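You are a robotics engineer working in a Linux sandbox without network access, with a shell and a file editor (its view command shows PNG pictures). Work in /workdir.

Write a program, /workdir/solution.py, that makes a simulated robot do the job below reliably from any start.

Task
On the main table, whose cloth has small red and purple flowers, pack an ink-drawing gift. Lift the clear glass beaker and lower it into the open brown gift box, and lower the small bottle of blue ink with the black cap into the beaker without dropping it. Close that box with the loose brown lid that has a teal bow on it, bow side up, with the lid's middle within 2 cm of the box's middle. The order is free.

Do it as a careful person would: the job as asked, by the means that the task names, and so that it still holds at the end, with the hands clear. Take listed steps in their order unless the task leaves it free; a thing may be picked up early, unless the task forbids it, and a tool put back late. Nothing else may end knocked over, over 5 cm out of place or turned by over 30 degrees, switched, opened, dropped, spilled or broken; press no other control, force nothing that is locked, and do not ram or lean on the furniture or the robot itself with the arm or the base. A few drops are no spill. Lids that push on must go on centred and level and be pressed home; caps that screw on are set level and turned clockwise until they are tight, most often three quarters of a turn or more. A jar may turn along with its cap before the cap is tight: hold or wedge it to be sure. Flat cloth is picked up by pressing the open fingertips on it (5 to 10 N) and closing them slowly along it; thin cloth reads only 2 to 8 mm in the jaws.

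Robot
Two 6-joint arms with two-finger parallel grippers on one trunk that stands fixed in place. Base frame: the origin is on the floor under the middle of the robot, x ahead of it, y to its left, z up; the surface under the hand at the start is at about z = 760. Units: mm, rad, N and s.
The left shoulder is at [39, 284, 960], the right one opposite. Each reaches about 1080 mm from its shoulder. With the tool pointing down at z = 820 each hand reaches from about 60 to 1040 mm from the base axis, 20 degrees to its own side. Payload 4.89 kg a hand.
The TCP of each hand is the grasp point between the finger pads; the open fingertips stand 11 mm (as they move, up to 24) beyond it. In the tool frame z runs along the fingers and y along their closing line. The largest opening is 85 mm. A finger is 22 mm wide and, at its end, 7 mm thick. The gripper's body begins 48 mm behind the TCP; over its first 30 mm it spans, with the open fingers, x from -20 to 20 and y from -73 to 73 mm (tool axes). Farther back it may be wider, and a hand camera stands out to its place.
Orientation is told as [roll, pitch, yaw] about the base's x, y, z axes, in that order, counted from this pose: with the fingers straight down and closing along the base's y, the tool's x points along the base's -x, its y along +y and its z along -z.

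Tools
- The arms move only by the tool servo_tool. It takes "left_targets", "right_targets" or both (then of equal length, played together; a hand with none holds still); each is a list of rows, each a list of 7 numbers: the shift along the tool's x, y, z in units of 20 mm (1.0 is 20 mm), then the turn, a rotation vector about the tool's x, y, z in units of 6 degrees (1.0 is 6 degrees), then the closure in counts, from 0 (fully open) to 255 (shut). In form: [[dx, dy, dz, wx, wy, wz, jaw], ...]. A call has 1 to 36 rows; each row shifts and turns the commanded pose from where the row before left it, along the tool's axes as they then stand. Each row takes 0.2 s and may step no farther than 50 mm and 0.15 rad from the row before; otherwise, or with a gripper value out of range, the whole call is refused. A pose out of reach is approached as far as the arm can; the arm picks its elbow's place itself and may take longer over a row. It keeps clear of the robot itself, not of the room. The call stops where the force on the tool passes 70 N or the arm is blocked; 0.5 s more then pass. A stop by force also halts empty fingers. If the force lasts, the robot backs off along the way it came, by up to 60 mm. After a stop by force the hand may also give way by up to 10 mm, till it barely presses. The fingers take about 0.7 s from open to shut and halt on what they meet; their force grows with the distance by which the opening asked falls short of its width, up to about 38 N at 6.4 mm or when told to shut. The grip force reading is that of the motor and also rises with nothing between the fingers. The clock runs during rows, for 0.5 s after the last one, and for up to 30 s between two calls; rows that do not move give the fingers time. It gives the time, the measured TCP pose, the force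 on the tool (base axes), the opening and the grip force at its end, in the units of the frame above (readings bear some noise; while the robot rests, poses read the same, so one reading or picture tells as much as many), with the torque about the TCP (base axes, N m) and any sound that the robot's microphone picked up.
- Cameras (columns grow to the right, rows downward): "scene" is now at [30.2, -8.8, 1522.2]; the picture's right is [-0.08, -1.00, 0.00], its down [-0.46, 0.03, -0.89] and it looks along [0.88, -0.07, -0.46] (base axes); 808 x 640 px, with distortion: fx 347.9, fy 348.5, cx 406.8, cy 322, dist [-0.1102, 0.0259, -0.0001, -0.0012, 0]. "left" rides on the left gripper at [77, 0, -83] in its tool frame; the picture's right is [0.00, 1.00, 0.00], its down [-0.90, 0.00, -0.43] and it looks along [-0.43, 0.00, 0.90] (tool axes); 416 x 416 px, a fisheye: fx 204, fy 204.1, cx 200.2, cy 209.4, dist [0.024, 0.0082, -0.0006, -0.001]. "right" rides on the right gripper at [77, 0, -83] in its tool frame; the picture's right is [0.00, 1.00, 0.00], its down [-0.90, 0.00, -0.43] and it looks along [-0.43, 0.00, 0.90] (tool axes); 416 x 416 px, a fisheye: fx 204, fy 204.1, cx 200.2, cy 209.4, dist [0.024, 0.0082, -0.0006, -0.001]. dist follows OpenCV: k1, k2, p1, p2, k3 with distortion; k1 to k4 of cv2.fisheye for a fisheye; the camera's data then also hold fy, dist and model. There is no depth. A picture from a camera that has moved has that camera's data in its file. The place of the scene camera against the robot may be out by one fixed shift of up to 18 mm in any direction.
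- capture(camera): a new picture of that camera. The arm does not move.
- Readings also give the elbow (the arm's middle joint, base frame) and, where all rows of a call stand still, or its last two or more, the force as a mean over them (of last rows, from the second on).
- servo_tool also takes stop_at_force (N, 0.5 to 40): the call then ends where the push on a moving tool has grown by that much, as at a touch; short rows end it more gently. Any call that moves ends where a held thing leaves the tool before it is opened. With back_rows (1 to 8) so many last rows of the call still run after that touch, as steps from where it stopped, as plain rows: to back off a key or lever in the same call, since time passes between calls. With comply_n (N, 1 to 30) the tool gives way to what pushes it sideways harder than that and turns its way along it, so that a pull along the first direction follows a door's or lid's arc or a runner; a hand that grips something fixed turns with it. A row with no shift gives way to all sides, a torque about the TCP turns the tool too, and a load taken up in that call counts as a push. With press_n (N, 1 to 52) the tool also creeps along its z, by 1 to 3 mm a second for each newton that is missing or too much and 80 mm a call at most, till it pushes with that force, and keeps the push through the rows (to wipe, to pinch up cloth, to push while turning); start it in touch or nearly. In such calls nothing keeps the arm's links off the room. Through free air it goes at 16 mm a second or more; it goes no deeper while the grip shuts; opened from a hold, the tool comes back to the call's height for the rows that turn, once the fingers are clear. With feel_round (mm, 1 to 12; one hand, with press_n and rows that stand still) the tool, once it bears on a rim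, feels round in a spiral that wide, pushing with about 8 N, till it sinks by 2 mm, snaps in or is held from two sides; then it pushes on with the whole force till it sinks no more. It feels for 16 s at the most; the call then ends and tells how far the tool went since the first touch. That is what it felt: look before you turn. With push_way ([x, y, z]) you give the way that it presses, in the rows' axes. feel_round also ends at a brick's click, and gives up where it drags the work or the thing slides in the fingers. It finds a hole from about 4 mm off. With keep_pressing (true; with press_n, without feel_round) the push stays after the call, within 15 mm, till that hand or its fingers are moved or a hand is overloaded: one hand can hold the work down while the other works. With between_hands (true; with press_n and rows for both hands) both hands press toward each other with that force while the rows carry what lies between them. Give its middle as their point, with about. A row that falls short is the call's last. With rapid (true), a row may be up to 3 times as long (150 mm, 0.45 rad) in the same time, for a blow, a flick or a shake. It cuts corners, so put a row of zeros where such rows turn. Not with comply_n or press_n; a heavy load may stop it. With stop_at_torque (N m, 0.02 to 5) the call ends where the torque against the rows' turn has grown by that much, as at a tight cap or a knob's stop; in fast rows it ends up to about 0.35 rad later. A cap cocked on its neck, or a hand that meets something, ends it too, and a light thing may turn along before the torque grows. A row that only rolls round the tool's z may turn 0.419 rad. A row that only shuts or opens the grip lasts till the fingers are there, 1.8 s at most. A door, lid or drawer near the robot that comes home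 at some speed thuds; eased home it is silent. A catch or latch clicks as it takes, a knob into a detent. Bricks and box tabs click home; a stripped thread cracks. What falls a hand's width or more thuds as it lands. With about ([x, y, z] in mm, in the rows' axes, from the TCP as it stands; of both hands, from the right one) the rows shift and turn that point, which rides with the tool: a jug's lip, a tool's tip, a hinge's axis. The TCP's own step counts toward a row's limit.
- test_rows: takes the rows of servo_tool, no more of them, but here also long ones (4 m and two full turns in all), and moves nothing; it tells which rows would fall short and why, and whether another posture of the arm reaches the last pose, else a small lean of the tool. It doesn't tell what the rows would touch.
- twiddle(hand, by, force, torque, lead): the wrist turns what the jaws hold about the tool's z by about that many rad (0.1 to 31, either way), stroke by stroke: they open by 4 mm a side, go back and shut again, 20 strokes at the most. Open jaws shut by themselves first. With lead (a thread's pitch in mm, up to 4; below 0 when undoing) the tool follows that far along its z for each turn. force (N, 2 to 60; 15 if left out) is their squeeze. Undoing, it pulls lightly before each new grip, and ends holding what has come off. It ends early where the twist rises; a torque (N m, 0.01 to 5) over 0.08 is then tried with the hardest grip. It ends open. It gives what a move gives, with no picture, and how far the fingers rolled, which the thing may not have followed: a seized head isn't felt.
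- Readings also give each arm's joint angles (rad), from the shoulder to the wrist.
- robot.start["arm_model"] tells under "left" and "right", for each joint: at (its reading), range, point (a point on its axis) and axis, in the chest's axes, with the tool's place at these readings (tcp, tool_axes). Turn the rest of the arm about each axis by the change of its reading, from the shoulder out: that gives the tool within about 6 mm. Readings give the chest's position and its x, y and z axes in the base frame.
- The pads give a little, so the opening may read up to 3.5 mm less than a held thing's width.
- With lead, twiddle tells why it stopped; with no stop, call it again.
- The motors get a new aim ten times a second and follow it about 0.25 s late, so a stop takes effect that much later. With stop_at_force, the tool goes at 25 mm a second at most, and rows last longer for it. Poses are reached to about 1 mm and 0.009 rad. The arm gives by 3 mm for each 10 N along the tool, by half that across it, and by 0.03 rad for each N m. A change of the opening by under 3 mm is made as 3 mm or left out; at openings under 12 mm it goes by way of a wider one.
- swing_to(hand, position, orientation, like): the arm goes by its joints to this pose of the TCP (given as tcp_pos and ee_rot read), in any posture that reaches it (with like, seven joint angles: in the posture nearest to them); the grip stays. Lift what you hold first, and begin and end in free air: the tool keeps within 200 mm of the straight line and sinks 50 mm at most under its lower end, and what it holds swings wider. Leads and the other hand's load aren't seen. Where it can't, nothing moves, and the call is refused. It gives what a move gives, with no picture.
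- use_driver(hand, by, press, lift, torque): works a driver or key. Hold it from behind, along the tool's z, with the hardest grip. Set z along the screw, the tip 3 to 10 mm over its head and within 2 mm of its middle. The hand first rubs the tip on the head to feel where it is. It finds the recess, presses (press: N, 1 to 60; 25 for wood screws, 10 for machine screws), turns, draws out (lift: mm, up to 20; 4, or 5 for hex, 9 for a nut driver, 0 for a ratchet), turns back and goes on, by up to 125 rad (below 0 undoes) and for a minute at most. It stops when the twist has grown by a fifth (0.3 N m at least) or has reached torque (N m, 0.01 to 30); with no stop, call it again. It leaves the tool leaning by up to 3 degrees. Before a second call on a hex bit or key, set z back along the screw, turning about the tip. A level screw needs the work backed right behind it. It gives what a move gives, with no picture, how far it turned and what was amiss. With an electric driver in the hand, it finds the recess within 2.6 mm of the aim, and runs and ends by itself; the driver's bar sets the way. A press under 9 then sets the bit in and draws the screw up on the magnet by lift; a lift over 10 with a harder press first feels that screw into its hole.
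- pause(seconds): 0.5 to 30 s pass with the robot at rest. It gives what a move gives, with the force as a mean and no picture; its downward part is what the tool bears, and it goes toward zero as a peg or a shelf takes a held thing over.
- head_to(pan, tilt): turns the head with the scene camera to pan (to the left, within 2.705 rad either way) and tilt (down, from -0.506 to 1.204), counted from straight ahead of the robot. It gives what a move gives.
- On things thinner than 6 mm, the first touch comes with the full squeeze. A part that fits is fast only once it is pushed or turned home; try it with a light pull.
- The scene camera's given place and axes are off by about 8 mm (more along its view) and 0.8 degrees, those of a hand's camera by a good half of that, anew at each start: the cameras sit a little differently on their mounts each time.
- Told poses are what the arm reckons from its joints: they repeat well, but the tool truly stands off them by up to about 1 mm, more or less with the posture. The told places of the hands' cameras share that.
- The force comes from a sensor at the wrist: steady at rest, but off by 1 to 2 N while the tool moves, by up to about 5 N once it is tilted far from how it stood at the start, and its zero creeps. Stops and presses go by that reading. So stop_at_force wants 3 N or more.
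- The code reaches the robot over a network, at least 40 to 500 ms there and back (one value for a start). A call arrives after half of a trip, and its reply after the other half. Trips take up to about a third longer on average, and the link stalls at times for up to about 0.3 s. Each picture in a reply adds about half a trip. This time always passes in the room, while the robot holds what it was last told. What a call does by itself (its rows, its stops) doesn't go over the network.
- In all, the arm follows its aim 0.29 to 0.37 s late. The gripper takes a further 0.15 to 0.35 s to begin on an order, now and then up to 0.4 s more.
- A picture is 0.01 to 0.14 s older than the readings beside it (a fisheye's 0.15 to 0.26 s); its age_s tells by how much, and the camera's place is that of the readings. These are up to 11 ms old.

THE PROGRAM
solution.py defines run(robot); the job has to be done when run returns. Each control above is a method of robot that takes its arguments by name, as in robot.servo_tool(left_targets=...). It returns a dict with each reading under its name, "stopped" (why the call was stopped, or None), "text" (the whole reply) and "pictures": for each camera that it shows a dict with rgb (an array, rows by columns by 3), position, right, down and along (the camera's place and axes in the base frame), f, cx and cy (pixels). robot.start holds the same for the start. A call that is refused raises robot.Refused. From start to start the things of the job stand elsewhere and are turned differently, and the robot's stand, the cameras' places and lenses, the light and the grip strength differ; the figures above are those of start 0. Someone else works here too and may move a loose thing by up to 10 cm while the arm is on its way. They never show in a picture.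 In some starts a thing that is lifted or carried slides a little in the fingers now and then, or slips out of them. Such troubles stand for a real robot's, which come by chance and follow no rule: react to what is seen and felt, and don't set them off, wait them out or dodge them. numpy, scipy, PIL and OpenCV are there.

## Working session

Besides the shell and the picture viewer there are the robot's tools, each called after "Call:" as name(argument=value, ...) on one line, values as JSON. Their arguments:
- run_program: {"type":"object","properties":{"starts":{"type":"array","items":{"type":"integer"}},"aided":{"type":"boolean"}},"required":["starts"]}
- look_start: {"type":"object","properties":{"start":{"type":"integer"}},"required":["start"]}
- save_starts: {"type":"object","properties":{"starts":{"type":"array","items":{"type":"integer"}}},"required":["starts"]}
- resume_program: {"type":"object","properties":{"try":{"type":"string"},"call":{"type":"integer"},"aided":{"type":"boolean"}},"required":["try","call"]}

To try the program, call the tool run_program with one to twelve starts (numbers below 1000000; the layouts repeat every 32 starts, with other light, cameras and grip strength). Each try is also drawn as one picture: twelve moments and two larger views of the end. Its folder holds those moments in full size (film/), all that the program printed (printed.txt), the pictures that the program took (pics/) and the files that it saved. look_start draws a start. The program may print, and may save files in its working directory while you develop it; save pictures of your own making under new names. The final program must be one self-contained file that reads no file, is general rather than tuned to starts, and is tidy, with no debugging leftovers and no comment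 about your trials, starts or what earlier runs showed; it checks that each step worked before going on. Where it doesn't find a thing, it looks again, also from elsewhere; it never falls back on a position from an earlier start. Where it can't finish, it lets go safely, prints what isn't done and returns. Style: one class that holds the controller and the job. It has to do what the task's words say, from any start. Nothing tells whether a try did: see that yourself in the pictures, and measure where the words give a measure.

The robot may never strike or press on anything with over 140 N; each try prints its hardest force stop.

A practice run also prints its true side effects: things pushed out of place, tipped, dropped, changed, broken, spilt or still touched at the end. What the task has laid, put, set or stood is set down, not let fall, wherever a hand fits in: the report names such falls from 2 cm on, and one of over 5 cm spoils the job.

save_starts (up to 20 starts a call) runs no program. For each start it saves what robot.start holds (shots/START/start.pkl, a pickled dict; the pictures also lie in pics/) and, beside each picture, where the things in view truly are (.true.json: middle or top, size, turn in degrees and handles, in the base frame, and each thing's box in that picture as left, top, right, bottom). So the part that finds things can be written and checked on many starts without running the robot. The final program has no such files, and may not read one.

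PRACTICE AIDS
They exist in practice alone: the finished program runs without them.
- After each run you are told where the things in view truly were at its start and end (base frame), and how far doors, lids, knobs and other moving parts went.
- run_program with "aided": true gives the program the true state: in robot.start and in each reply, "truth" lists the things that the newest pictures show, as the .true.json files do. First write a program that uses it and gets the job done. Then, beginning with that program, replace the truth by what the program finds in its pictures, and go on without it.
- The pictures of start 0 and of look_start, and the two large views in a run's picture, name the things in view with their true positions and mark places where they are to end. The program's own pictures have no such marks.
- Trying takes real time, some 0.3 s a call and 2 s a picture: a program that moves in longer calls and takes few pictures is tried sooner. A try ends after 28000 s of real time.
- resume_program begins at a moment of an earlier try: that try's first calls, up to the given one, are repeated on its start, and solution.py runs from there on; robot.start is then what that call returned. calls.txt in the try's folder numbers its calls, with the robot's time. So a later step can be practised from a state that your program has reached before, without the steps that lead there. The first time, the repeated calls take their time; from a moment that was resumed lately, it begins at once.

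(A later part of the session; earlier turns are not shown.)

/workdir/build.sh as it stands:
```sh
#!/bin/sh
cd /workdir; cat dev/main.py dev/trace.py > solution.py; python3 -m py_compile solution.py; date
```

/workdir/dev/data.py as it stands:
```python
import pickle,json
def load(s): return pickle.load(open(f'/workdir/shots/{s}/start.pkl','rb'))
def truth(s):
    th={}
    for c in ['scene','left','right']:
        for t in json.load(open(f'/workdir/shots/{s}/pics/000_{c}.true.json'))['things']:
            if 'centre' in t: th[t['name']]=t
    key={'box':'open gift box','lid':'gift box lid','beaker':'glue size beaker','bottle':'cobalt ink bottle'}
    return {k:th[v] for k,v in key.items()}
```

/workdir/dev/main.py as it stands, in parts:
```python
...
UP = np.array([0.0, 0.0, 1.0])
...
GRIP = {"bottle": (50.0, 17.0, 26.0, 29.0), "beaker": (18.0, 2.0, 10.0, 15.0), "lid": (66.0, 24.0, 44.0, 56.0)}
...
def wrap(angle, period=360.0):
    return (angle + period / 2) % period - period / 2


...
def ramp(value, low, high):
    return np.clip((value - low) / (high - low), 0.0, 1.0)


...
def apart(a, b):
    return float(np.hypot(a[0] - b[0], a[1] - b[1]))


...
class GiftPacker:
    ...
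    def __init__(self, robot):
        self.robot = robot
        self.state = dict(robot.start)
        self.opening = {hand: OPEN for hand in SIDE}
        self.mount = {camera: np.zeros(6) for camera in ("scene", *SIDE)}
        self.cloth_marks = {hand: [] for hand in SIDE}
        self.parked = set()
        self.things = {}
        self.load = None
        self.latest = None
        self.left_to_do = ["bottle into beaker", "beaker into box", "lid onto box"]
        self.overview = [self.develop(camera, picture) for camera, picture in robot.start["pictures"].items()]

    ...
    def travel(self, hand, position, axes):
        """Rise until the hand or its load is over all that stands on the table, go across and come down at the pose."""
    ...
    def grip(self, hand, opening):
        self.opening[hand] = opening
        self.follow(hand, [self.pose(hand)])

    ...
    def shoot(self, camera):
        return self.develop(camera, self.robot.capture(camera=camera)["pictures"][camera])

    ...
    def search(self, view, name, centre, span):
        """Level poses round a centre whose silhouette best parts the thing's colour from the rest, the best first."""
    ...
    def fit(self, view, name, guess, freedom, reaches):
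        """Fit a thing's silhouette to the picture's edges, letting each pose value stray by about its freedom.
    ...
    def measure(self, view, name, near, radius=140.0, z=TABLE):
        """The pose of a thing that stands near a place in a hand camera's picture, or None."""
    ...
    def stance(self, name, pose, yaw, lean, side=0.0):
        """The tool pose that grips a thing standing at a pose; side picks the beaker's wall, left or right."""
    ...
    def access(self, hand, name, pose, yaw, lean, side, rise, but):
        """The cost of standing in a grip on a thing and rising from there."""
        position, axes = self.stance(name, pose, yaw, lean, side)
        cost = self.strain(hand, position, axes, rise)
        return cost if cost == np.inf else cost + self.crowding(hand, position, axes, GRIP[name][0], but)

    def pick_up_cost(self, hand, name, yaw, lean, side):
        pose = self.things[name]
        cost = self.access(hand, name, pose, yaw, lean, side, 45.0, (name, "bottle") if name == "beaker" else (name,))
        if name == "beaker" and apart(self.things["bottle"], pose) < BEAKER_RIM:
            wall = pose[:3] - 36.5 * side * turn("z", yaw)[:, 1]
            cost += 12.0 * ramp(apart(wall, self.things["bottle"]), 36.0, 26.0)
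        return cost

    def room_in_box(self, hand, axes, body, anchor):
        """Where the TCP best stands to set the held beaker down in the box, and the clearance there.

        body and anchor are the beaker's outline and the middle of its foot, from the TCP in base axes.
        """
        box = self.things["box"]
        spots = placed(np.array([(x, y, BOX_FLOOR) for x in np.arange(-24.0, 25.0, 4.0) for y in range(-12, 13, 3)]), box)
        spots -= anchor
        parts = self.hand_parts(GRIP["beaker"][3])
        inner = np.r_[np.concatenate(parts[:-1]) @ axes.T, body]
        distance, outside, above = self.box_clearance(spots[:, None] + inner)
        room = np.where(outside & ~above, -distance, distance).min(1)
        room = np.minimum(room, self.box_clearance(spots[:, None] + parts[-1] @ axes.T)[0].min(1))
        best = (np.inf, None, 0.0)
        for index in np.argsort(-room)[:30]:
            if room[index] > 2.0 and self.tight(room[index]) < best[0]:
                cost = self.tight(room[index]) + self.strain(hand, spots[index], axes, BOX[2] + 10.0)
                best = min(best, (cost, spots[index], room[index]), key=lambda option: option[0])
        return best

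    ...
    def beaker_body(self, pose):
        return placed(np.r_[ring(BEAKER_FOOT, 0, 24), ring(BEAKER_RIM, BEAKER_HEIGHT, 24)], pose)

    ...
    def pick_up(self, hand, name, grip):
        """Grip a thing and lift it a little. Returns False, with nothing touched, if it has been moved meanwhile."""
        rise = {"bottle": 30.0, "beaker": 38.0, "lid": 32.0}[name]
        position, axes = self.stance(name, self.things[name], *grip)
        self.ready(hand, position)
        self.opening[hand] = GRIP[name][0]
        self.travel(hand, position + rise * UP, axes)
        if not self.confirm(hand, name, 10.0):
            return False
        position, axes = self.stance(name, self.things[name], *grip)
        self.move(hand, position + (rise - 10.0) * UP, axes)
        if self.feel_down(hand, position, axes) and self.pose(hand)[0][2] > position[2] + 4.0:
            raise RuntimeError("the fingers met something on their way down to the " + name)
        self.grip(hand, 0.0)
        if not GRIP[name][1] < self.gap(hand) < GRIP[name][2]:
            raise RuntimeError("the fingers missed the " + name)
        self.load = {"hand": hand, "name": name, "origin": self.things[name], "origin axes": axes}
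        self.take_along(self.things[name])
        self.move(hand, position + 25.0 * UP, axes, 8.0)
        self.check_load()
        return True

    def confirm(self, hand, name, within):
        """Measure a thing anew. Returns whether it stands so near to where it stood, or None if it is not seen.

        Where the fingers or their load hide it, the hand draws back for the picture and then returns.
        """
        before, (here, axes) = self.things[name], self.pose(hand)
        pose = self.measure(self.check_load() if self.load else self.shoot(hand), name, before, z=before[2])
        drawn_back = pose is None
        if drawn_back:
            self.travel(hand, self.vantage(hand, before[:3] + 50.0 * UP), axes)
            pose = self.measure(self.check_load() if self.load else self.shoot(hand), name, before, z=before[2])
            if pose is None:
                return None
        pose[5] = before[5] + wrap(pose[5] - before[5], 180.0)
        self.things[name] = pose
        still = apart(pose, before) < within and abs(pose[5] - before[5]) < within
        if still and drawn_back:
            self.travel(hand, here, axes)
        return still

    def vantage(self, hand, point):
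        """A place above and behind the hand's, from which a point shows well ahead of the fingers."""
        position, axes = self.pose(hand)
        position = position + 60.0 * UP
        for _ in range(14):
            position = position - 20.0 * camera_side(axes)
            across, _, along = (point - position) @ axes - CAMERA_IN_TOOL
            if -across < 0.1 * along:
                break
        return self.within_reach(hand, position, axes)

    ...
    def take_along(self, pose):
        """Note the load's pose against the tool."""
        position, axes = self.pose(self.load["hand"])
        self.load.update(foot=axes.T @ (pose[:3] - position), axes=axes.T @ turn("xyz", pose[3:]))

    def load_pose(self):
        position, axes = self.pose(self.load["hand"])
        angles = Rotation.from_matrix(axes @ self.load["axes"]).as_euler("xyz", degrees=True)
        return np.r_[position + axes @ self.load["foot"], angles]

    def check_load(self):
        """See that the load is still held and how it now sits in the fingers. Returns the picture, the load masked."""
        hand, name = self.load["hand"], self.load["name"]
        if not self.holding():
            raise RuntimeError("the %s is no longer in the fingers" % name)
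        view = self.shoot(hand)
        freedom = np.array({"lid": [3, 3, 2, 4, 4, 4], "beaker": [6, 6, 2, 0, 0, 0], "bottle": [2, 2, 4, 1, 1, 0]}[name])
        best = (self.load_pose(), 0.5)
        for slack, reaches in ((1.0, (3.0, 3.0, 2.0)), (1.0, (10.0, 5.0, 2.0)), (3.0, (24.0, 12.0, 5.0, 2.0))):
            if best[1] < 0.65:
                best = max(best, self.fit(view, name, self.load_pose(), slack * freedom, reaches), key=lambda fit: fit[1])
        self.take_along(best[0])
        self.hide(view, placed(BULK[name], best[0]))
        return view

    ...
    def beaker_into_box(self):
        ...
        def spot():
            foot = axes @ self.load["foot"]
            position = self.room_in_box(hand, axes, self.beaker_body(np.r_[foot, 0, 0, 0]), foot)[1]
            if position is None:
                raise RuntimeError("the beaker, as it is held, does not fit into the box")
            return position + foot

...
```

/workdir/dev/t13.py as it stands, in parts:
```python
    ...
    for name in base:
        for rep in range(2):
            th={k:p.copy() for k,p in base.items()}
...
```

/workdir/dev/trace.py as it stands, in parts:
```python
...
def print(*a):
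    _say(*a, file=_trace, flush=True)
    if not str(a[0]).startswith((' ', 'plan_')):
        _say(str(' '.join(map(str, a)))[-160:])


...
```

```bash
cd /workdir/dev && python3 - <<'E'
s=open('main.py').read()

# a grip that has failed is shunned
s=s.replace('''        self.latest = None
''','''        self.latest = None
        self.tried_yaws = {name: [] for name in GRIP}
''')
s=s.replace('''    def pick_up_cost(self, hand, name, yaw, lean, side):
        pose = self.things[name]
        cost = self.access(hand, name, pose, yaw, lean, side, 45.0, (name, "bottle") if name == "beaker" else (name,))
''','''    def pick_up_cost(self, hand, name, yaw, lean, side):
        """The cost of a grip; one that has been tried before has failed, and so its like are shunned."""
        pose = self.things[name]
        cost = self.access(hand, name, pose, yaw, lean, side, 45.0, (name, "bottle") if name == "beaker" else (name,))
        cost += sum(15.0 * ramp(abs(wrap(yaw - tried)), 50.0, 0.0) for tried in self.tried_yaws[name])
''')
s=s.replace('''        if not self.confirm(hand, name, 10.0):
            return False
        position, axes = self.stance(name, self.things[name], *grip)
''','''        # From above, the beaker's rim runs across its floor, and the bottle in it is the plainer mark.
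        if not self.confirm(hand, "bottle" if name == "beaker" and grip[1] < 25.0 else name, 6.0):
            return False
        self.tried_yaws[name].append(grip[0])
        position, axes = self.stance(name, self.things[name], *grip)
''')
old=s[s.index("        before, (here, axes) = self.things[name], self.pose(hand)\n"):s.index("    def vantage")]
new='''        before, (here, axes) = self.things[name], self.pose(hand)
        pose = self.measure(self.check_load() if self.load else self.shoot(hand), name, before, z=before[2])
        drawn_back = pose is None
        if drawn_back:
            self.travel(hand, self.vantage(hand, before[:3] + 50.0 * UP), axes)
            pose = self.measure(self.check_load() if self.load else self.shoot(hand), name, before, z=before[2])
            if pose is None:
                return None
        pose[5] = before[5] + wrap(pose[5] - before[5], 180.0)
        still = apart(pose, before) < within + 2.0 * drawn_back and abs(pose[5] - before[5]) < within
        if still and drawn_back:
            self.travel(hand, here, axes)
        else:
            self.things[name] = pose
        return still

'''
s=s.replace(old,new)
old=s[s.index("        best = (self.load_pose(), 0.5)\n"):s.index("        self.take_along(best[0])")]
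new='''        best = (self.load_pose(), 0.0)
        for slack, reaches, needed in ((1, (3, 3, 2), 0.5), (1, (10, 5, 2), 0.65), (3, (24, 12, 5, 2), 0.8)):
            if best[1] < 0.65:
                pose, support = self.fit(view, name, self.load_pose(), slack * freedom, reaches)
                best = (pose, support) if support > needed else best
'''
s=s.replace(old,new)
s=s.replace('''    def room_in_box(self, hand, axes, body, anchor):''','''    def room_in_box(self, hand, axes, body, anchor, least=2.0):''')
s=s.replace("if room[index] > 2.0 and self.tight","if room[index] > least and self.tight")
s=s.replace("self.beaker_body(np.r_[foot, 0, 0, 0]), foot)[1]","self.beaker_body(np.r_[foot, 0, 0, 0]), foot, 0.0)[1]")
open('main.py','w').write(s)
E
sed -i 's/for rep in range(2)/for rep in range(4)/' t13.py; time python3 t13.py
```

```text
128 per thing
beaker plan/box 9 [(5, 927, 1122), (5, 927, 1126), (5, 927, 1123), (11, 660, 1136), (19, 743, 1077), (24, 775, 1126), (24, 775, 1142), (26, 1015, 1085), (26, 1015, 1078)]
lid plan/box 6 [(5, 861, 1122, 302), (5, 861, 1126, 312), (5, 861, 1123, 302), (11, 868, 1136, 306), (24, 897, 1126, 374), (24, 897, 1142, 348)]
lid plan/lid 2 [(25, 1071, 840, 268), (25, 1097, 840, 288)]
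Counter({0.0: 98, 12.0: 38, 20.0: 28, 34.0: 27, 40.0: 24, 27.0: 23, 46.0: 6, 52.0: 3})
real	6m21.098s
user	6m19.087s
sys	0m2.048s
```

```bash
cd /workdir && ./build.sh
```

```text
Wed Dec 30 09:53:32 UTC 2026
```

Call:
run_program(starts=[2073,2072,2051,3010,3009,3012,3015,3016,3017,3018,3020,3021])

```text
start 2073: the program ran to its end; ended at 169 s after 83 calls; force stops 0; side effects: none; picture: runs/016_start2073/film.png
truly, at the start (base frame, mm): glue size beaker middle [646.0, 62.0, 805.0], turned 164.0 degrees; cobalt ink bottle middle [626.0, -249.0, 799.0], turned 43.0 degrees; size beaker top [646.0, 62.0, 764.0], turned 164.0 degrees; gift box lid middle [1046.0, 132.0, 776.0], turned -135.0 degrees; open gift box middle [885.0, 263.0, 814.0], turned 131.0 degrees; block eraser middle [545.0, -233.0, 771.0], turned -65.0 degrees; silk flower sprig middle [870.0, -304.0, 780.0], turned -125.0 degrees
truly, at the end (base frame, mm): gift box lid middle [883.0, 263.0, 868.0], turned 130.0 degrees; open gift box middle [884.0, 263.0, 814.0], turned 131.0 degrees
The gift is packed.

start 2072: the program ran to its end; ended at 176 s after 85 calls; force stops 0; side effects: none; picture: runs/016_start2072/film.png
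truly, at the start (base frame, mm): glue size beaker middle [621.0, -114.0, 805.0], turned 54.0 degrees; cobalt ink bottle middle [517.0, -169.0, 799.0], turned 132.0 degrees; size beaker top [621.0, -114.0, 764.0], turned 54.0 degrees; gift box lid middle [819.0, -58.0, 776.0], turned -135.0 degrees; open gift box middle [1060.0, 80.0, 814.0], turned -26.0 degrees; block eraser middle [580.0, -269.0, 771.0], turned -65.0 degrees
truly, at the end (base frame, mm): gift box lid middle [1061.0, 80.0, 868.0], turned 153.0 degrees; open gift box middle [1060.0, 80.0, 814.0], turned -26.0 degrees
The gift is packed.

start 2051: the program ran to its end; ended at 154 s after 74 calls; force stops 0; side effects: none; picture: runs/016_start2051/film.png
truly, at the start (base frame, mm): glue size beaker middle [783.0, -134.0, 805.0], turned -59.0 degrees; cobalt ink bottle middle [566.0, -132.0, 799.0], turned -109.0 degrees; size beaker top [783.0, -134.0, 764.0], turned -59.0 degrees; gift box lid middle [697.0, 136.0, 776.0], turned -135.0 degrees; open gift box middle [934.0, 211.0, 814.0], turned 134.0 degrees; block eraser middle [509.0, -198.0, 771.0], turned -65.0 degrees
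truly, at the end (base frame, mm): gift box lid middle [934.0, 211.0, 868.0], turned -45.0 degrees; open gift box middle [934.0, 211.0, 814.0], turned 134.0 degrees
The gift is packed.

start 3010: the program ran to its end; ended at 156 s after 73 calls; force stops 0; side effects: none; picture: runs/016_start3010/film.png
truly, at the start (base frame, mm): glue size beaker middle [686.0, -10.0, 805.0], turned -65.0 degrees; cobalt ink bottle middle [856.0, -165.0, 799.0], turned 66.0 degrees; size beaker top [686.0, -10.0, 764.0], turned -65.0 degrees; gift box lid middle [763.0, 146.0, 776.0], turned -135.0 degrees; open gift box middle [976.0, 198.0, 814.0], turned -135.0 degrees; block eraser middle [544.0, -233.0, 771.0], turned -65.0 degrees
truly, at the end (base frame, mm): gift box lid middle [977.0, 196.0, 868.0], turned -134.0 degrees; open gift box middle [976.0, 197.0, 814.0], turned -135.0 degrees
The gift is packed.

start 3009: the program ran to its end; ended at 157 s after 74 calls; force stops 0; side effects: none; picture: runs/016_start3009/film.png
truly, at the start (base frame, mm): glue size beaker middle [783.0, -211.0, 805.0], turned -84.0 degrees; cobalt ink bottle middle [407.0, -206.0, 799.0], turned -92.0 degrees; size beaker top [783.0, -211.0, 764.0], turned -84.0 degrees; gift box lid middle [646.0, 23.0, 776.0], turned -135.0 degrees; open gift box middle [811.0, 189.0, 814.0], turned 45.0 degrees; block eraser middle [509.0, -269.0, 771.0], turned -65.0 degrees
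truly, at the end (base frame, mm): gift box lid middle [811.0, 187.0, 868.0], turned -136.0 degrees; open gift box middle [811.0, 189.0, 814.0], turned 45.0 degrees
The gift is packed.

start 3012: the program ran to its end; ended at 150 s after 74 calls; force stops 0; side effects: none; picture: runs/016_start3012/film.png
truly, at the start (base frame, mm): glue size beaker middle [819.0, -162.0, 805.0], turned -46.0 degrees; cobalt ink bottle middle [642.0, -97.0, 799.0], turned 59.0 degrees; size beaker top [819.0, -162.0, 764.0], turned -46.0 degrees; gift box lid middle [781.0, 143.0, 776.0], turned -135.0 degrees; open gift box middle [976.0, 198.0, 814.0], turned -135.0 degrees; block eraser middle [545.0, -233.0, 771.0], turned -65.0 degrees
truly, at the end (base frame, mm): gift box lid middle [977.0, 196.0, 868.0], turned -135.0 degrees; open gift box middle [976.0, 198.0, 814.0], turned -135.0 degrees
The gift is packed.

start 3015: the program ran to its end; ended at 161 s after 78 calls; force stops 0; side effects: none; picture: runs/016_start3015/film.png
truly, at the start (base frame, mm): glue size beaker middle [774.0, 6.0, 805.0], turned -16.0 degrees; cobalt ink bottle middle [700.0, -188.0, 799.0], turned -156.0 degrees; size beaker top [774.0, 6.0, 764.0], turned -16.0 degrees; gift box lid middle [643.0, 127.0, 776.0], turned -135.0 degrees; open gift box middle [835.0, 230.0, 814.0], turned -164.0 degrees; block eraser middle [509.0, -198.0, 771.0], turned -65.0 degrees
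truly, at the end (base frame, mm): gift box lid middle [836.0, 228.0, 868.0], turned -164.0 degrees; open gift box middle [835.0, 230.0, 814.0], turned -164.0 degrees
The gift is packed.

start 3016: the program ran to its end; ended at 172 s after 77 calls; force stops 0; side effects: none; picture: runs/016_start3016/film.png
truly, at the start (base frame, mm): glue size beaker middle [613.0, -148.0, 805.0], turned 119.0 degrees; cobalt ink bottle middle [433.0, -175.0, 799.0], turned -81.0 degrees; size beaker top [613.0, -148.0, 764.0], turned 119.0 degrees; gift box lid middle [832.0, 36.0, 776.0], turned -135.0 degrees; open gift box middle [902.0, 226.0, 814.0], turned 172.0 degrees; block eraser middle [545.0, -233.0, 771.0], turned -65.0 degrees
truly, at the end (base frame, mm): gift box lid middle [963.0, 168.0, 868.0], turned 172.0 degrees; open gift box middle [962.0, 167.0, 814.0], turned 172.0 degrees
The gift is packed.

start 3017: the program ran to its end; ended at 160 s after 77 calls; force stops 0; side effects: none; picture: runs/016_start3017/film.png
truly, at the start (base frame, mm): glue size beaker middle [642.0, -307.0, 805.0], turned 151.0 degrees; cobalt ink bottle middle [453.0, -344.0, 799.0], turned -155.0 degrees; size beaker top [642.0, -307.0, 764.0], turned 151.0 degrees; gift box lid middle [679.0, -18.0, 776.0], turned -135.0 degrees; open gift box middle [985.0, 63.0, 814.0], turned -140.0 degrees; block eraser middle [509.0, -269.0, 771.0], turned -65.0 degrees; paint tray middle [785.0, -587.0, 772.0], turned -135.0 degrees; silk flower sprig middle [834.0, -339.0, 780.0], turned -125.0 degrees
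truly, at the end (base frame, mm): gift box lid middle [984.0, 63.0, 868.0], turned -140.0 degrees; open gift box middle [985.0, 63.0, 814.0], turned -140.0 degrees
The gift is packed.

start 3018: the program ran to its end; ended at 180 s after 77 calls; force stops 0; side effects: none; picture: runs/016_start3018/film.png
truly, at the start (base frame, mm): glue size beaker middle [792.0, 30.0, 805.0], turned -58.0 degrees; cobalt ink bottle middle [779.0, -120.0, 799.0], turned -48.0 degrees; size beaker top [792.0, 30.0, 764.0], turned -58.0 degrees; gift box lid middle [810.0, 236.0, 776.0], turned -135.0 degrees; open gift box middle [944.0, 111.0, 814.0], turned 94.0 degrees; block eraser middle [509.0, -269.0, 771.0], turned -65.0 degrees
truly, at the end (base frame, mm): gift box lid middle [944.0, 111.0, 868.0], turned -87.0 degrees; open gift box middle [944.0, 111.0, 814.0], turned 94.0 degrees
The gift is packed.

start 3020: the program ran to its end; ended at 141 s after 73 calls; force stops 0; side effects: none; picture: runs/016_start3020/film.png
truly, at the start (base frame, mm): glue size beaker middle [751.0, -71.0, 805.0], turned -49.0 degrees; cobalt ink bottle middle [734.0, -191.0, 799.0], turned 48.0 degrees; size beaker top [751.0, -71.0, 764.0], turned -49.0 degrees; gift box lid middle [875.0, 71.0, 776.0], turned -135.0 degrees; open gift box middle [908.0, 317.0, 814.0], turned 42.0 degrees; block eraser middle [580.0, -198.0, 771.0], turned -65.0 degrees
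truly, at the end (base frame, mm): gift box lid middle [908.0, 317.0, 868.0], turned -138.0 degrees; open gift box middle [908.0, 317.0, 814.0], turned 42.0 degrees
The gift is packed.

start 3021: the program ran to its end; ended at 206 s after 100 calls; force stops 0; side effects: none; picture: runs/016_start3021/film.png
truly, at the start (base frame, mm): glue size beaker middle [727.0, -75.0, 805.0], turned 170.0 degrees; cobalt ink bottle middle [740.0, -380.0, 799.0], turned 36.0 degrees; size beaker top [727.0, -75.0, 764.0], turned 170.0 degrees; gift box lid middle [817.0, 79.0, 776.0], turned -135.0 degrees; open gift box middle [1011.0, 163.0, 814.0], turned -135.0 degrees; block eraser middle [580.0, -269.0, 771.0], turned -65.0 degrees; silk flower sprig middle [905.0, -339.0, 780.0], turned -125.0 degrees
truly, at the end (base frame, mm): gift box lid middle [1011.0, 161.0, 868.0], turned -135.0 degrees; open gift box middle [1011.0, 163.0, 814.0], turned -135.0 degrees
Trouble: the beaker, as it is held, does not fit into the box
The gift is packed.
```

```bash
cd /workdir; grep -v "^    t=" runs/016_start3021/trace.txt | cut -c1-170 | sed -n 18,75p; echo ======; cut -c1-150 runs/016_start3016/trace.txt | sed -n 38,100p
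```

```text
  pic 8
  measure beaker [727.1 -75.6   0. ] sup [1.0] 
  measure bottle [726.4 -76.9   0. ] sup [1.0] 
  pic 9
  pic 10
  pic 11
  mount left [ 1.81  1.07 -7.86  0.02  0.21  0.16]
  pic 12
  measure box [1010.   163.9   44.9] sup [0.0, 1.0] 
  pic 13
  measure beaker [726.1 -74.6   0. ] sup [1.0] 
  measure bottle [725.5 -76.3   0. ] sup [1.0] 
plan_beaker ('left',) [np.float64(24.9), array([102.4,  27. ,  -1. ]), np.float64(123.9)] 1.9s
  pic 14
  measure beaker [726.9 -74.1   0. ] sup [0.93] 
  pic 15
  load beaker [726.8 -73.5 785.9   0.    0.1  -0. ] -> [726.3 -74.  788.4   0.    0.1  -0. ] support 0.96 1 
  pic 16
  load beaker [1020.6  176.5  881.7    0.4    0.2   21.6] -> [1020.2  176.8  883.3    0.4    0.2   21.6] support 0.79 1 
  measure box [993.  163.8 134.7] sup [0.75, 0.83] 
Trouble: the beaker, as it is held, does not fit into the box
  pic 17
  measure box [1009.9  163.4   44.8] sup [0.46, 1.0] 
  measure rim None sup [0.0, 0.0] 
  pic 18
  measure beaker [729.1 -76.3   0.2] sup [1.0] 
  measure bottle [728.6 -77.7   0.2] sup [1.0] 
  pic 19
  measure box [1009.7  163.5   44.8] sup [1.0] 
  pic 20
  measure beaker [727.8 -75.5   0.2] sup [1.0] 
  measure bottle [727.4 -77.2   0.2] sup [1.0] 
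plan_beaker ('left',) [np.float64(26.8), array([52.4, 27. , -1. ]), np.float64(123.9)] 1.7s
  pic 21
  measure beaker [728.4 -75.9   0.2] sup [0.89] 
  pic 22
  load beaker [729.3 -75.8 785.3   0.4  -0.4  -0.3] -> [728.9 -75.4 787.4   0.4  -0.4  -0.3] support 0.99 1 
  pic 23
  load beaker [1021.2  174.9  882.6    0.3   -0.4   71.1] -> [1020.9  175.4  884.3    0.3   -0.4   71.1] support 0.62 3 
  measure box [1010.8  163.9   44.9] sup [0.75, 0.75] 
  pic 24
  measure box [1009.8  163.7   44.8] sup [1.0] 
  measure rim [1022.3  174.4    0. ] sup [0.17, 1.0] 
  pic 25
  measure lid None sup [1.0, 1.0] 
  pic 26
  measure lid [815.6  78.8  44.8] sup [0.0, 1.0] 
plan_lid ('left',) [np.float64(10.9), array([138.9,  27. ,   0. ]), np.float64(138.9)] 0.0s
  pic 27
  measure lid [815.6  79.5  44.9] sup [1.02] 
  pic 28
  load lid [815.4  78.3 784.8   0.    0.   44.9] -> [815.4  79.2 784.6  -0.1  -0.   44.8] support 1.01 1 
  pic 29
  load lid [886.1 272.  927.2  -0.1  -0.   44.8] -> [886.2 271.6 926.9  -0.4  -0.7  44.9] support 0.85 1 
  measure box [1010.2  163.4   44.7] sup [0.92] 
  pic 30
  load lid [1009.5  162.9  875.2    0.4   -0.2   44.7] -> [1009.9  163.2  874.9    0.2    0.8   44.6] support 1.02 1 
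  pic 31
======
    t=57.9 r n=19 [391.2, -570.5, 1120.4] gap 85.1 F [1.1, 0.5, -0.5] 
    t=63.6 l n=24 [822.2, 109.8, 1046.8] gap 85.1 F [-0.7, -0.1, 0.6] 
  pic 9
    t=68.6 l n=19 [902.4, 363.1, 943.2] gap 85.1 F [0.3, -1.5, 0.1] 
  pic 10
    t=73.4 l n=18 [766.6, 306.0, 976.2] gap 85.1 F [-0.2, -0.7, 0.3] 
  pic 11
  mount left [-0.65  4.97  3.16 -0.05  0.1  -0.52]
    t=76.0 l n=5 [833.2, 297.1, 985.0] gap 85.1 F [0.5, -0.6, 1.0] 
  pic 12
  measure box [961.7 167.6 172.5] sup [0.0, 0.13, 0.9] 
    t=79.0 l n=7 [928.9, 215.2, 970.2] gap 85.1 F [0.0, 0.2, 0.7] 
  pic 13
  measure box [960.7 168.1 172.4] sup [0.92] 
    t=83.2 l n=15 [613.1, -72.2, 933.3] gap 85.1 F [0.3, -0.6, 0.5] 
  pic 14
  measure beaker [ 612.3 -147.     0. ] sup [1.0] 
  measure bottle [ 613.9 -147.1    0. ] sup [1.0] 
plan_beaker ('left',) [np.float64(26.2), array([93.2, 20. , -1. ]), np.float64(123.4)] 2.4s
    t=88.2 l n=7 [576.4, -144.2, 893.2] gap 18.4 F [0.0, -0.1, 1.0] 
  pic 15
  measure bottle [ 613.4 -146.8    0. ] sup [1.02] 
    t=89.8 l n=2 [575.2, -144.4, 882.7] gap 18.4 F [0.5, -0.4, 0.4] 
    t=92.1 l n=7 [575.1, -143.7, 855.5] gap 18.4 F [0.0, 0.1, 0.3] 
    t=93.5 l n=1 [575.0, -143.7, 855.5] gap 5.6 F [0.1, 0.7, 0.1] 
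    t=95.4 l n=5 [575.8, -143.7, 879.3] gap 5.6 F [0.3, 0.0, -2.7] 
  pic 16
  load beaker [ 613.9 -147.6  784.2   -0.4   -0.5    0.1] -> [ 612.2 -146.2  785.8   -0.4   -0.5    0.1] support 0.90 1 
    t=102.8 l n=31 [944.5, 152.9, 975.7] gap 5.6 F [0.2, -0.9, -1.0] 
  pic 17
  load beaker [977.1 168.7 882.1  -0.5  -0.3  30.1] -> [976.9 169.1 882.5  -0.5  -0.3  30.1] support 0.95 1 
  measure box [960.3 167.5 172.4] sup [0.76, 0.76, 0.37, 0.35] 
    t=104.9 l n=2 [944.8, 152.0, 969.4] gap 5.6 F [0.6, 0.5, -1.6] 
    t=111.3 l n=33 [944.1, 151.1, 859.6] gap 5.6 F [0.5, -0.8, 0.7] stopped in row 29 (left hand): the force on the tool changed by as much as was ask
    t=112.8 l n=1 [944.1, 151.2, 859.6] gap 14.8 F [-0.5, -0.8, 0.8] 
    t=115.2 l n=8 [944.1, 151.6, 920.8] gap 14.8 F [0.5, 0.3, -0.3] 
    t=117.5 l n=7 [928.3, 215.7, 971.2] gap 85.1 F [0.6, -0.9, 0.2] 
  pic 18
  measure box [960.6 167.9 172.3] sup [0.92] 
  measure rim [976.6 167.6   0. ] sup [0.2, 1.0] 
    t=120.4 l n=8 [800.0, 118.3, 932.5] gap 85.1 F [0.4, -0.1, 1.3] 
  pic 19
  measure lid [831.6  37.   45.1] sup [0.0, 1.0] 
plan_lid ('left',) [np.float64(9.3), array([201.1,  12. ,   0. ]), np.float64(148.4)] 0.0s
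    t=128.9 l n=36 [826.8, 41.9, 928.7] gap 66.4 F [-0.6, -0.4, -0.2] 
    t=131.4 l n=8 [829.3, 35.4, 836.4] gap 66.4 F [-0.1, 0.2, 0.5] 
  pic 20
  measure lid [831.5  36.3  45. ] sup [1.01] 
    t=133.0 l n=2 [828.3, 35.1, 827.2] gap 66.4 F [-1.0, -0.6, 1.7] 
    t=134.8 l n=5 [828.3, 35.5, 805.2] gap 66.4 F [0.7, -0.7, 1.3] 
    t=137.2 l n=1 [828.2, 35.5, 805.3] gap 35.6 F [0.6, -0.9, 1.5] 
    t=139.0 l n=5 [828.5, 35.4, 830.1] gap 35.6 F [0.1, 0.0, -0.2] 
  pic 21
  load lid [831.8  36.2 784.8   0.    0.   44.9] -> [830.9  37.1 784.7  -0.3  -0.1  44.9] support 1.00 1 
    t=147.6 l n=36 [827.7, 183.3, 958.7] gap 35.6 F [0.1, -0.6, -0.1] 
    t=151.8 l n=17 [817.1, 255.2, 972.0] gap 35.6 F [1.2, -1.1, -0.8] 
  pic 22
  load lid [819.9 254.5 926.6  -0.2  -0.1  -7.9] -> [818.7 254.3 927.1  -0.9   0.1  -8.1] support 1.00 1 
  measure box [961.4 167.9 172.7] sup [1.0] 
    t=155.2 l n=10 [959.9, 168.6, 921.0] gap 35.6 F [0.2, -0.4, 0.5] 
  pic 23
  load lid [961.9 168.3 876.1  -0.1  -0.3  -7.1] -> [962.  168.1 875.8   0.9  -0.4  -7. ] support 1.01 1 
    t=156.8 l n=2 [960.1, 168.5, 916.9] gap 35.6 F [1.3, -0.3, 0.4] 
```

```bash
cd /workdir && for f in runs/016*/trace.txt; do echo $f; grep "load " $f | cut -c1-140 | awk '{printf "%s %s/%s; ", $2, $(NF-1), $NF} END{print ""}'; done
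```

```text
runs/016_start2051/trace.txt
bottle 1.03/1; bottle 1.02/1; beaker 0.98/1; beaker 0.75/1; lid 1.00/1; lid 0.99/1; lid 0.95/1; lid 0.97/1; 
runs/016_start2072/trace.txt
bottle 0.67/2; bottle 0.78/1; beaker 0.45/3; beaker 0.42/3; beaker 0.47/3; lid 1.01/1; lid 1.00/1; lid 1.01/1; lid 1.00/1; lid 1.01/1; lid 1.00/1; lid 1.00/1; 
runs/016_start2073/trace.txt
bottle 0.89/1; bottle 0.94/1; beaker 0.89/1; beaker 0.34/3; lid 1.01/1; lid 0.98/1; lid 1.00/1; lid 1.00/1; lid 1.00/1; lid 0.99/1; lid 1.00/1; 
runs/016_start3009/trace.txt
bottle 0.85/1; bottle 1.03/1; beaker 0.81/1; beaker 0.90/1; lid 1.00/1; lid 1.00/1; lid 1.00/1; lid 1.00/1; 
runs/016_start3010/trace.txt
bottle 1.01/1; bottle 1.00/1; beaker 0.82/1; beaker 0.94/1; lid 1.01/1; lid 1.00/1; lid 1.00/1; lid 1.01/1; 
runs/016_start3012/trace.txt
bottle 0.89/1; bottle 0.94/1; beaker 0.86/1; beaker 0.89/1; lid 0.99/1; lid 1.00/1; lid 1.01/1; lid 1.01/1; 
runs/016_start3015/trace.txt
bottle 0.91/1; bottle 0.91/1; beaker 0.91/1; beaker 0.85/1; lid 1.00/1; lid 0.99/1; lid 0.75/1; lid 0.77/1; 
runs/016_start3016/trace.txt
bottle 0.59/3; bottle 0.89/1; beaker 0.90/1; beaker 0.95/1; lid 1.00/1; lid 1.00/1; lid 1.01/1; lid 1.01/1; 
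runs/016_start3017/trace.txt
bottle 0.88/1; bottle 0.95/1; beaker 0.86/1; beaker 0.67/1; lid 1.02/1; lid 0.77/1; lid 1.01/1; lid 0.95/1; 
runs/016_start3018/trace.txt
bottle 0.83/1; bottle 0.84/1; beaker 0.67/2; beaker 0.72/1; lid 1.01/1; lid 0.98/1; lid 1.00/1; lid 1.00/1; 
runs/016_start3020/trace.txt
bottle 0.97/1; bottle 1.04/1; beaker 0.98/1; beaker 0.78/1; lid 1.00/1; lid 0.96/1; lid 1.00/1; lid 0.96/1; 
runs/016_start3021/trace.txt
bottle 1.03/1; bottle 0.95/1; beaker 0.96/1; beaker 0.79/1; beaker 0.99/1; beaker 0.62/3; lid 1.01/1; lid 0.85/1; lid 1.02/1; lid 1.00/1; 
```

```bash
cd /workdir/dev && python3 - <<'E'
s=open('main.py').read()
old=s[s.index("    def confirm(self"):s.index("    def vantage")]
new='''    def confirm(self, hand, name, within):
        """Measure a thing anew. Returns whether it stands so near to where it stood, or None if it is not seen.

        The fingers and their load hide much, so where it seems to be gone the hand draws back for a second picture.
        """
        before, (here, axes) = self.things[name], self.pose(hand)

        def sighting():
            pose = self.measure(self.check_load() if self.load else self.shoot(hand), name, before, z=before[2])
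            if pose is None:
                return None, np.inf
            pose[5] = before[5] + wrap(pose[5] - before[5], 180.0)
            return pose, max(apart(pose, before), abs(pose[5] - before[5]))

        pose, moved = sighting()
        if moved > 10.0:
            self.travel(hand, self.vantage(hand, before[:3] + 50.0 * UP), axes)
            second, moved = sighting()
            if moved < 6.0:
                self.travel(hand, here, axes)
                return True
            pose = pose if second is None else second
        if pose is None:
            return None
        self.things[name] = pose
        return moved < within

'''
s=s.replace(old,new)
s=s.replace('"beaker": [6, 6, 2, 0, 0, 0]','"beaker": [6, 6, 1, 0, 0, 0]')
open('main.py','w').write(s)
E
cd /workdir && ./build.sh
```

```text
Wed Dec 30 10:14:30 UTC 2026
```

Call:
run_program(starts=[3021,3022,3023,3024,3025,3026,3027,3028,3029,3030,3031,3032])

```text
start 3021: the program ran to its end; ended at 161 s after 82 calls; force stops 0; side effects: none; picture: runs/017_start3021/film.png
truly, at the start (base frame, mm): glue size beaker middle [727.0, -75.0, 805.0], turned 170.0 degrees; cobalt ink bottle middle [740.0, -380.0, 799.0], turned 36.0 degrees; size beaker top [727.0, -75.0, 764.0], turned 170.0 degrees; gift box lid middle [817.0, 79.0, 776.0], turned -135.0 degrees; open gift box middle [1011.0, 163.0, 814.0], turned -135.0 degrees; block eraser middle [580.0, -269.0, 771.0], turned -65.0 degrees; silk flower sprig middle [905.0, -339.0, 780.0], turned -125.0 degrees
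truly, at the end (base frame, mm): gift box lid middle [1011.0, 163.0, 868.0], turned -135.0 degrees; open gift box middle [1011.0, 163.0, 814.0], turned -135.0 degrees
The gift is packed.

start 3022: the program ran to its end; ended at 143 s after 73 calls; force stops 0; side effects: none; picture: runs/017_start3022/film.png
truly, at the start (base frame, mm): glue size beaker middle [636.0, -228.0, 805.0], turned 171.0 degrees; cobalt ink bottle middle [651.0, -108.0, 799.0], turned -155.0 degrees; size beaker top [636.0, -228.0, 764.0], turned 171.0 degrees; gift box lid middle [653.0, 90.0, 776.0], turned -135.0 degrees; open gift box middle [823.0, 223.0, 814.0], turned 110.0 degrees; block eraser middle [509.0, -198.0, 771.0], turned -65.0 degrees
truly, at the end (base frame, mm): gift box lid middle [822.0, 222.0, 868.0], turned -71.0 degrees; open gift box middle [823.0, 223.0, 814.0], turned 110.0 degrees
The gift is packed.

start 3023: the program ran to its end; ended at 142 s after 66 calls; force stops 0; side effects: none; picture: runs/017_start3023/film.png
truly, at the start (base frame, mm): glue size beaker middle [631.0, 303.0, 805.0], turned 51.0 degrees; open gift box top [500.0, 780.0, 762.0], turned -90.0 degrees; cobalt ink bottle middle [580.0, 146.0, 799.0], turned 74.0 degrees; size beaker top [631.0, 303.0, 764.0], turned 51.0 degrees; gift box lid middle [419.0, 610.0, 776.0], turned -90.0 degrees; open gift box middle [500.0, 780.0, 814.0], turned -90.0 degrees; block eraser middle [500.0, 170.0, 771.0], turned -20.0 degrees
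truly, at the end (base frame, mm): gift box lid middle [499.0, 780.0, 868.0], turned -90.0 degrees; sold stamp middle [620.0, 600.0, 796.0], turned -90.0 degrees
The gift is packed.

start 3024: the program ran to its end; ended at 164 s after 80 calls; force stops 0; side effects: none; picture: runs/017_start3024/film.png
truly, at the start (base frame, mm): glue size beaker middle [750.0, -266.0, 805.0], turned 43.0 degrees; cobalt ink bottle middle [772.0, -146.0, 799.0], turned 53.0 degrees; size beaker top [750.0, -266.0, 764.0], turned 43.0 degrees; gift box lid middle [706.0, 92.0, 776.0], turned -135.0 degrees; open gift box middle [850.0, 201.0, 814.0], turned -88.0 degrees; block eraser middle [580.0, -198.0, 771.0], turned -65.0 degrees; silk flower sprig middle [905.0, -269.0, 780.0], turned -125.0 degrees
truly, at the end (base frame, mm): gift box lid middle [850.0, 201.0, 868.0], turned -88.0 degrees; open gift box middle [850.0, 201.0, 814.0], turned -88.0 degrees
The gift is packed.

start 3025: the program ran to its end; ended at 161 s after 76 calls; force stops 0; side effects: none; picture: runs/017_start3025/film.png
truly, at the start (base frame, mm): glue size beaker middle [552.0, -104.0, 805.0], turned -77.0 degrees; cobalt ink bottle middle [528.0, -335.0, 799.0], turned -77.0 degrees; size beaker top [552.0, -104.0, 764.0], turned -77.0 degrees; gift box lid middle [699.0, 40.0, 776.0], turned -135.0 degrees; open gift box middle [871.0, -1.0, 814.0], turned -43.0 degrees; block eraser middle [580.0, -269.0, 771.0], turned -65.0 degrees
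truly, at the end (base frame, mm): glue size beaker middle [885.0, -11.0, 809.0], turned -73.0 degrees; cobalt ink bottle middle [886.0, -11.0, 807.0], turned -70.0 degrees; gift box lid middle [872.0, -2.0, 868.0], turned -44.0 degrees; open gift box middle [871.0, -1.0, 814.0], turned -43.0 degrees
The gift is packed.

start 3026: the program ran to its end; ended at 196 s after 76 calls; force stops 0; side effects: none; picture: runs/017_start3026/film.png
truly, at the start (base frame, mm): glue size beaker middle [831.0, -76.0, 805.0], turned -78.0 degrees; cobalt ink bottle middle [716.0, -18.0, 799.0], turned -149.0 degrees; size beaker top [831.0, -76.0, 764.0], turned -78.0 degrees; gift box lid middle [791.0, 65.0, 776.0], turned -135.0 degrees; open gift box middle [999.0, 185.0, 814.0], turned 165.0 degrees; block eraser middle [580.0, -198.0, 771.0], turned -65.0 degrees
truly, at the end (base frame, mm): gift box lid middle [999.0, 185.0, 868.0], turned 165.0 degrees; open gift box middle [999.0, 185.0, 814.0], turned 165.0 degrees
The gift is packed.

start 3027: the program ran to its end; ended at 160 s after 75 calls; force stops 0; side effects: none; picture: runs/017_start3027/film.png
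truly, at the start (base frame, mm): glue size beaker middle [617.0, -72.0, 805.0], turned -34.0 degrees; cobalt ink bottle middle [818.0, -226.0, 799.0], turned 9.0 degrees; gift box lid middle [801.0, 127.0, 776.0], turned -135.0 degrees; open gift box middle [1021.0, 81.0, 814.0], turned 102.0 degrees; block eraser middle [580.0, -269.0, 771.0], turned -65.0 degrees
truly, at the end (base frame, mm): gift box lid middle [1021.0, 79.0, 868.0], turned -78.0 degrees; open gift box middle [1021.0, 80.0, 814.0], turned 102.0 degrees
The gift is packed.

start 3028: the program ran to its end; ended at 145 s after 74 calls; force stops 0; side effects: none; picture: runs/017_start3028/film.png
truly, at the start (base frame, mm): glue size beaker middle [692.0, -35.0, 805.0], turned 41.0 degrees; cobalt ink bottle middle [573.0, 64.0, 799.0], turned -73.0 degrees; size beaker top [692.0, -35.0, 764.0], turned 41.0 degrees; gift box lid middle [729.0, 172.0, 776.0], turned -135.0 degrees; open gift box middle [824.0, 322.0, 814.0], turned -137.0 degrees; block eraser middle [509.0, -198.0, 771.0], turned -65.0 degrees
truly, at the end (base frame, mm): gift box lid middle [824.0, 320.0, 868.0], turned -138.0 degrees; open gift box middle [824.0, 322.0, 814.0], turned -138.0 degrees
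The gift is packed.

start 3029: the program ran to its end; ended at 169 s after 75 calls; force stops 0; side effects: none; picture: runs/017_start3029/film.png
truly, at the start (base frame, mm): glue size beaker middle [569.0, -134.0, 805.0], turned 69.0 degrees; cobalt ink bottle middle [466.0, -211.0, 799.0], turned 162.0 degrees; size beaker top [569.0, -134.0, 764.0], turned 69.0 degrees; gift box lid middle [673.0, 52.0, 776.0], turned -135.0 degrees; open gift box middle [896.0, 115.0, 814.0], turned -55.0 degrees; block eraser middle [509.0, -269.0, 771.0], turned -65.0 degrees
truly, at the end (base frame, mm): gift box lid middle [897.0, 117.0, 868.0], turned -55.0 degrees; open gift box middle [896.0, 115.0, 814.0], turned -55.0 degrees
The gift is packed.

start 3030: the program ran to its end; ended at 185 s after 80 calls; force stops 0; side effects: none; picture: runs/017_start3030/film.png
truly, at the start (base frame, mm): glue size beaker middle [815.0, 7.0, 805.0], turned 116.0 degrees; cobalt ink bottle middle [791.0, -187.0, 799.0], turned 136.0 degrees; size beaker top [815.0, 7.0, 764.0], turned 116.0 degrees; gift box lid middle [600.0, 10.0, 776.0], turned -135.0 degrees; open gift box middle [813.0, 242.0, 814.0], turned -131.0 degrees; block eraser middle [509.0, -269.0, 771.0], turned -65.0 degrees; silk flower sprig middle [834.0, -339.0, 780.0], turned -125.0 degrees; sold stamp middle [898.0, -49.0, 796.0], turned -135.0 degrees
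truly, at the end (base frame, mm): gift box lid middle [812.0, 243.0, 868.0], turned -130.0 degrees; open gift box middle [813.0, 242.0, 814.0], turned -131.0 degrees
The gift is packed.

start 3031: the program ran to its end; ended at 152 s after 74 calls; force stops 0; side effects: none; picture: runs/017_start3031/film.png
truly, at the start (base frame, mm): glue size beaker middle [484.0, -34.0, 805.0], turned -25.0 degrees; cobalt ink bottle middle [653.0, -286.0, 799.0], turned -16.0 degrees; size beaker top [484.0, -34.0, 764.0], turned -25.0 degrees; gift box lid middle [793.0, 52.0, 776.0], turned -135.0 degrees; open gift box middle [927.0, 233.0, 814.0], turned 142.0 degrees; block eraser middle [509.0, -198.0, 771.0], turned -65.0 degrees
truly, at the end (base frame, mm): gift box lid middle [928.0, 233.0, 868.0], turned -38.0 degrees; open gift box middle [927.0, 233.0, 814.0], turned 142.0 degrees
The gift is packed.

start 3032: the program ran to its end; ended at 206 s after 78 calls; force stops 0; side effects: none; picture: runs/017_start3032/film.png
truly, at the start (base frame, mm): glue size beaker middle [621.0, -114.0, 805.0], turned 54.0 degrees; cobalt ink bottle middle [517.0, -169.0, 799.0], turned 132.0 degrees; size beaker top [621.0, -114.0, 764.0], turned 54.0 degrees; gift box lid middle [819.0, -58.0, 776.0], turned -135.0 degrees; open gift box middle [1060.0, 80.0, 814.0], turned -26.0 degrees; block eraser middle [580.0, -269.0, 771.0], turned -65.0 degrees
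truly, at the end (base frame, mm): open gift box top [1060.0, 80.0, 762.0], turned -26.0 degrees; size beaker top [1067.0, 88.0, 768.0], turned 70.0 degrees; gift box lid middle [1060.0, 81.0, 868.0], turned 154.0 degrees; open gift box middle [1060.0, 80.0, 814.0], turned -26.0 degrees
The gift is packed.
```

```bash
cd /workdir && cat > dev/scan.py <<'E'
import sys,glob,re,numpy as np
for r in sys.argv[1:]:
  for f in sorted(glob.glob(f'/workdir/runs/{r}*/trace.txt')):
    T=open(f).read().split('\n'); F=0; notes=[]
    for l in T:
        m=re.search(r't=([\d.]+) (\w) n=\d+ \[(.*?)\] gap ([\d.]+) F \[(.*?)\](.*)',l)
        if m:
            F=max(F,np.linalg.norm(eval(m[5]))); rest=m[6].strip()
            if rest and not rest.startswith('stopped in row') or (rest and 'force on the tool changed' not in rest): notes.append(m[1]+' '+rest[:110])
            if re.search('thud|sound|heard',rest): notes.append(m[1]+' '+rest[-80:])
        m=re.search(r'load (\w+) \[(.*?)\] -> \[(.*?)\] support (\S+)',l)
        if m:
            a,b=[np.array(x.split(),float) for x in (m[2],m[3])]; d=b-a; d[3:]=(d[3:]+180)%360-180
            if np.linalg.norm(d[:3])>4.5 or np.abs(d[3:]).max()>3.5: notes.append(f'{m[1]} moved {d.round(1).tolist()} s{m[4]}')
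        if l.startswith('Trouble'): notes.append(l)
    print(f.split('/')[-2],'Fmax %.1f'%F,notes)
E
python3 dev/scan.py 016 017
```

```text
016_start2051 Fmax 2.2 ['lid moved [0.8, 1.9, 0.6, 0.4, -0.1, 5.8] s1.00']
016_start2072 Fmax 3.3 []
016_start2073 Fmax 5.3 []
016_start3009 Fmax 2.1 []
016_start3010 Fmax 2.3 []
016_start3012 Fmax 2.0 []
016_start3015 Fmax 2.3 []
016_start3016 Fmax 2.7 []
016_start3017 Fmax 3.9 []
016_start3018 Fmax 3.1 []
016_start3020 Fmax 2.1 []
016_start3021 Fmax 2.1 ['Trouble: the beaker, as it is held, does not fit into the box']
017_start3021 Fmax 2.5 []
017_start3022 Fmax 2.7 []
017_start3023 Fmax 2.1 []
017_start3024 Fmax 2.6 []
017_start3025 Fmax 2.0 []
017_start3026 Fmax 2.5 []
017_start3027 Fmax 3.7 []
017_start3028 Fmax 2.2 []
017_start3029 Fmax 2.4 []
017_start3030 Fmax 2.7 []
017_start3031 Fmax 3.1 []
017_start3032 Fmax 5.4 []
```

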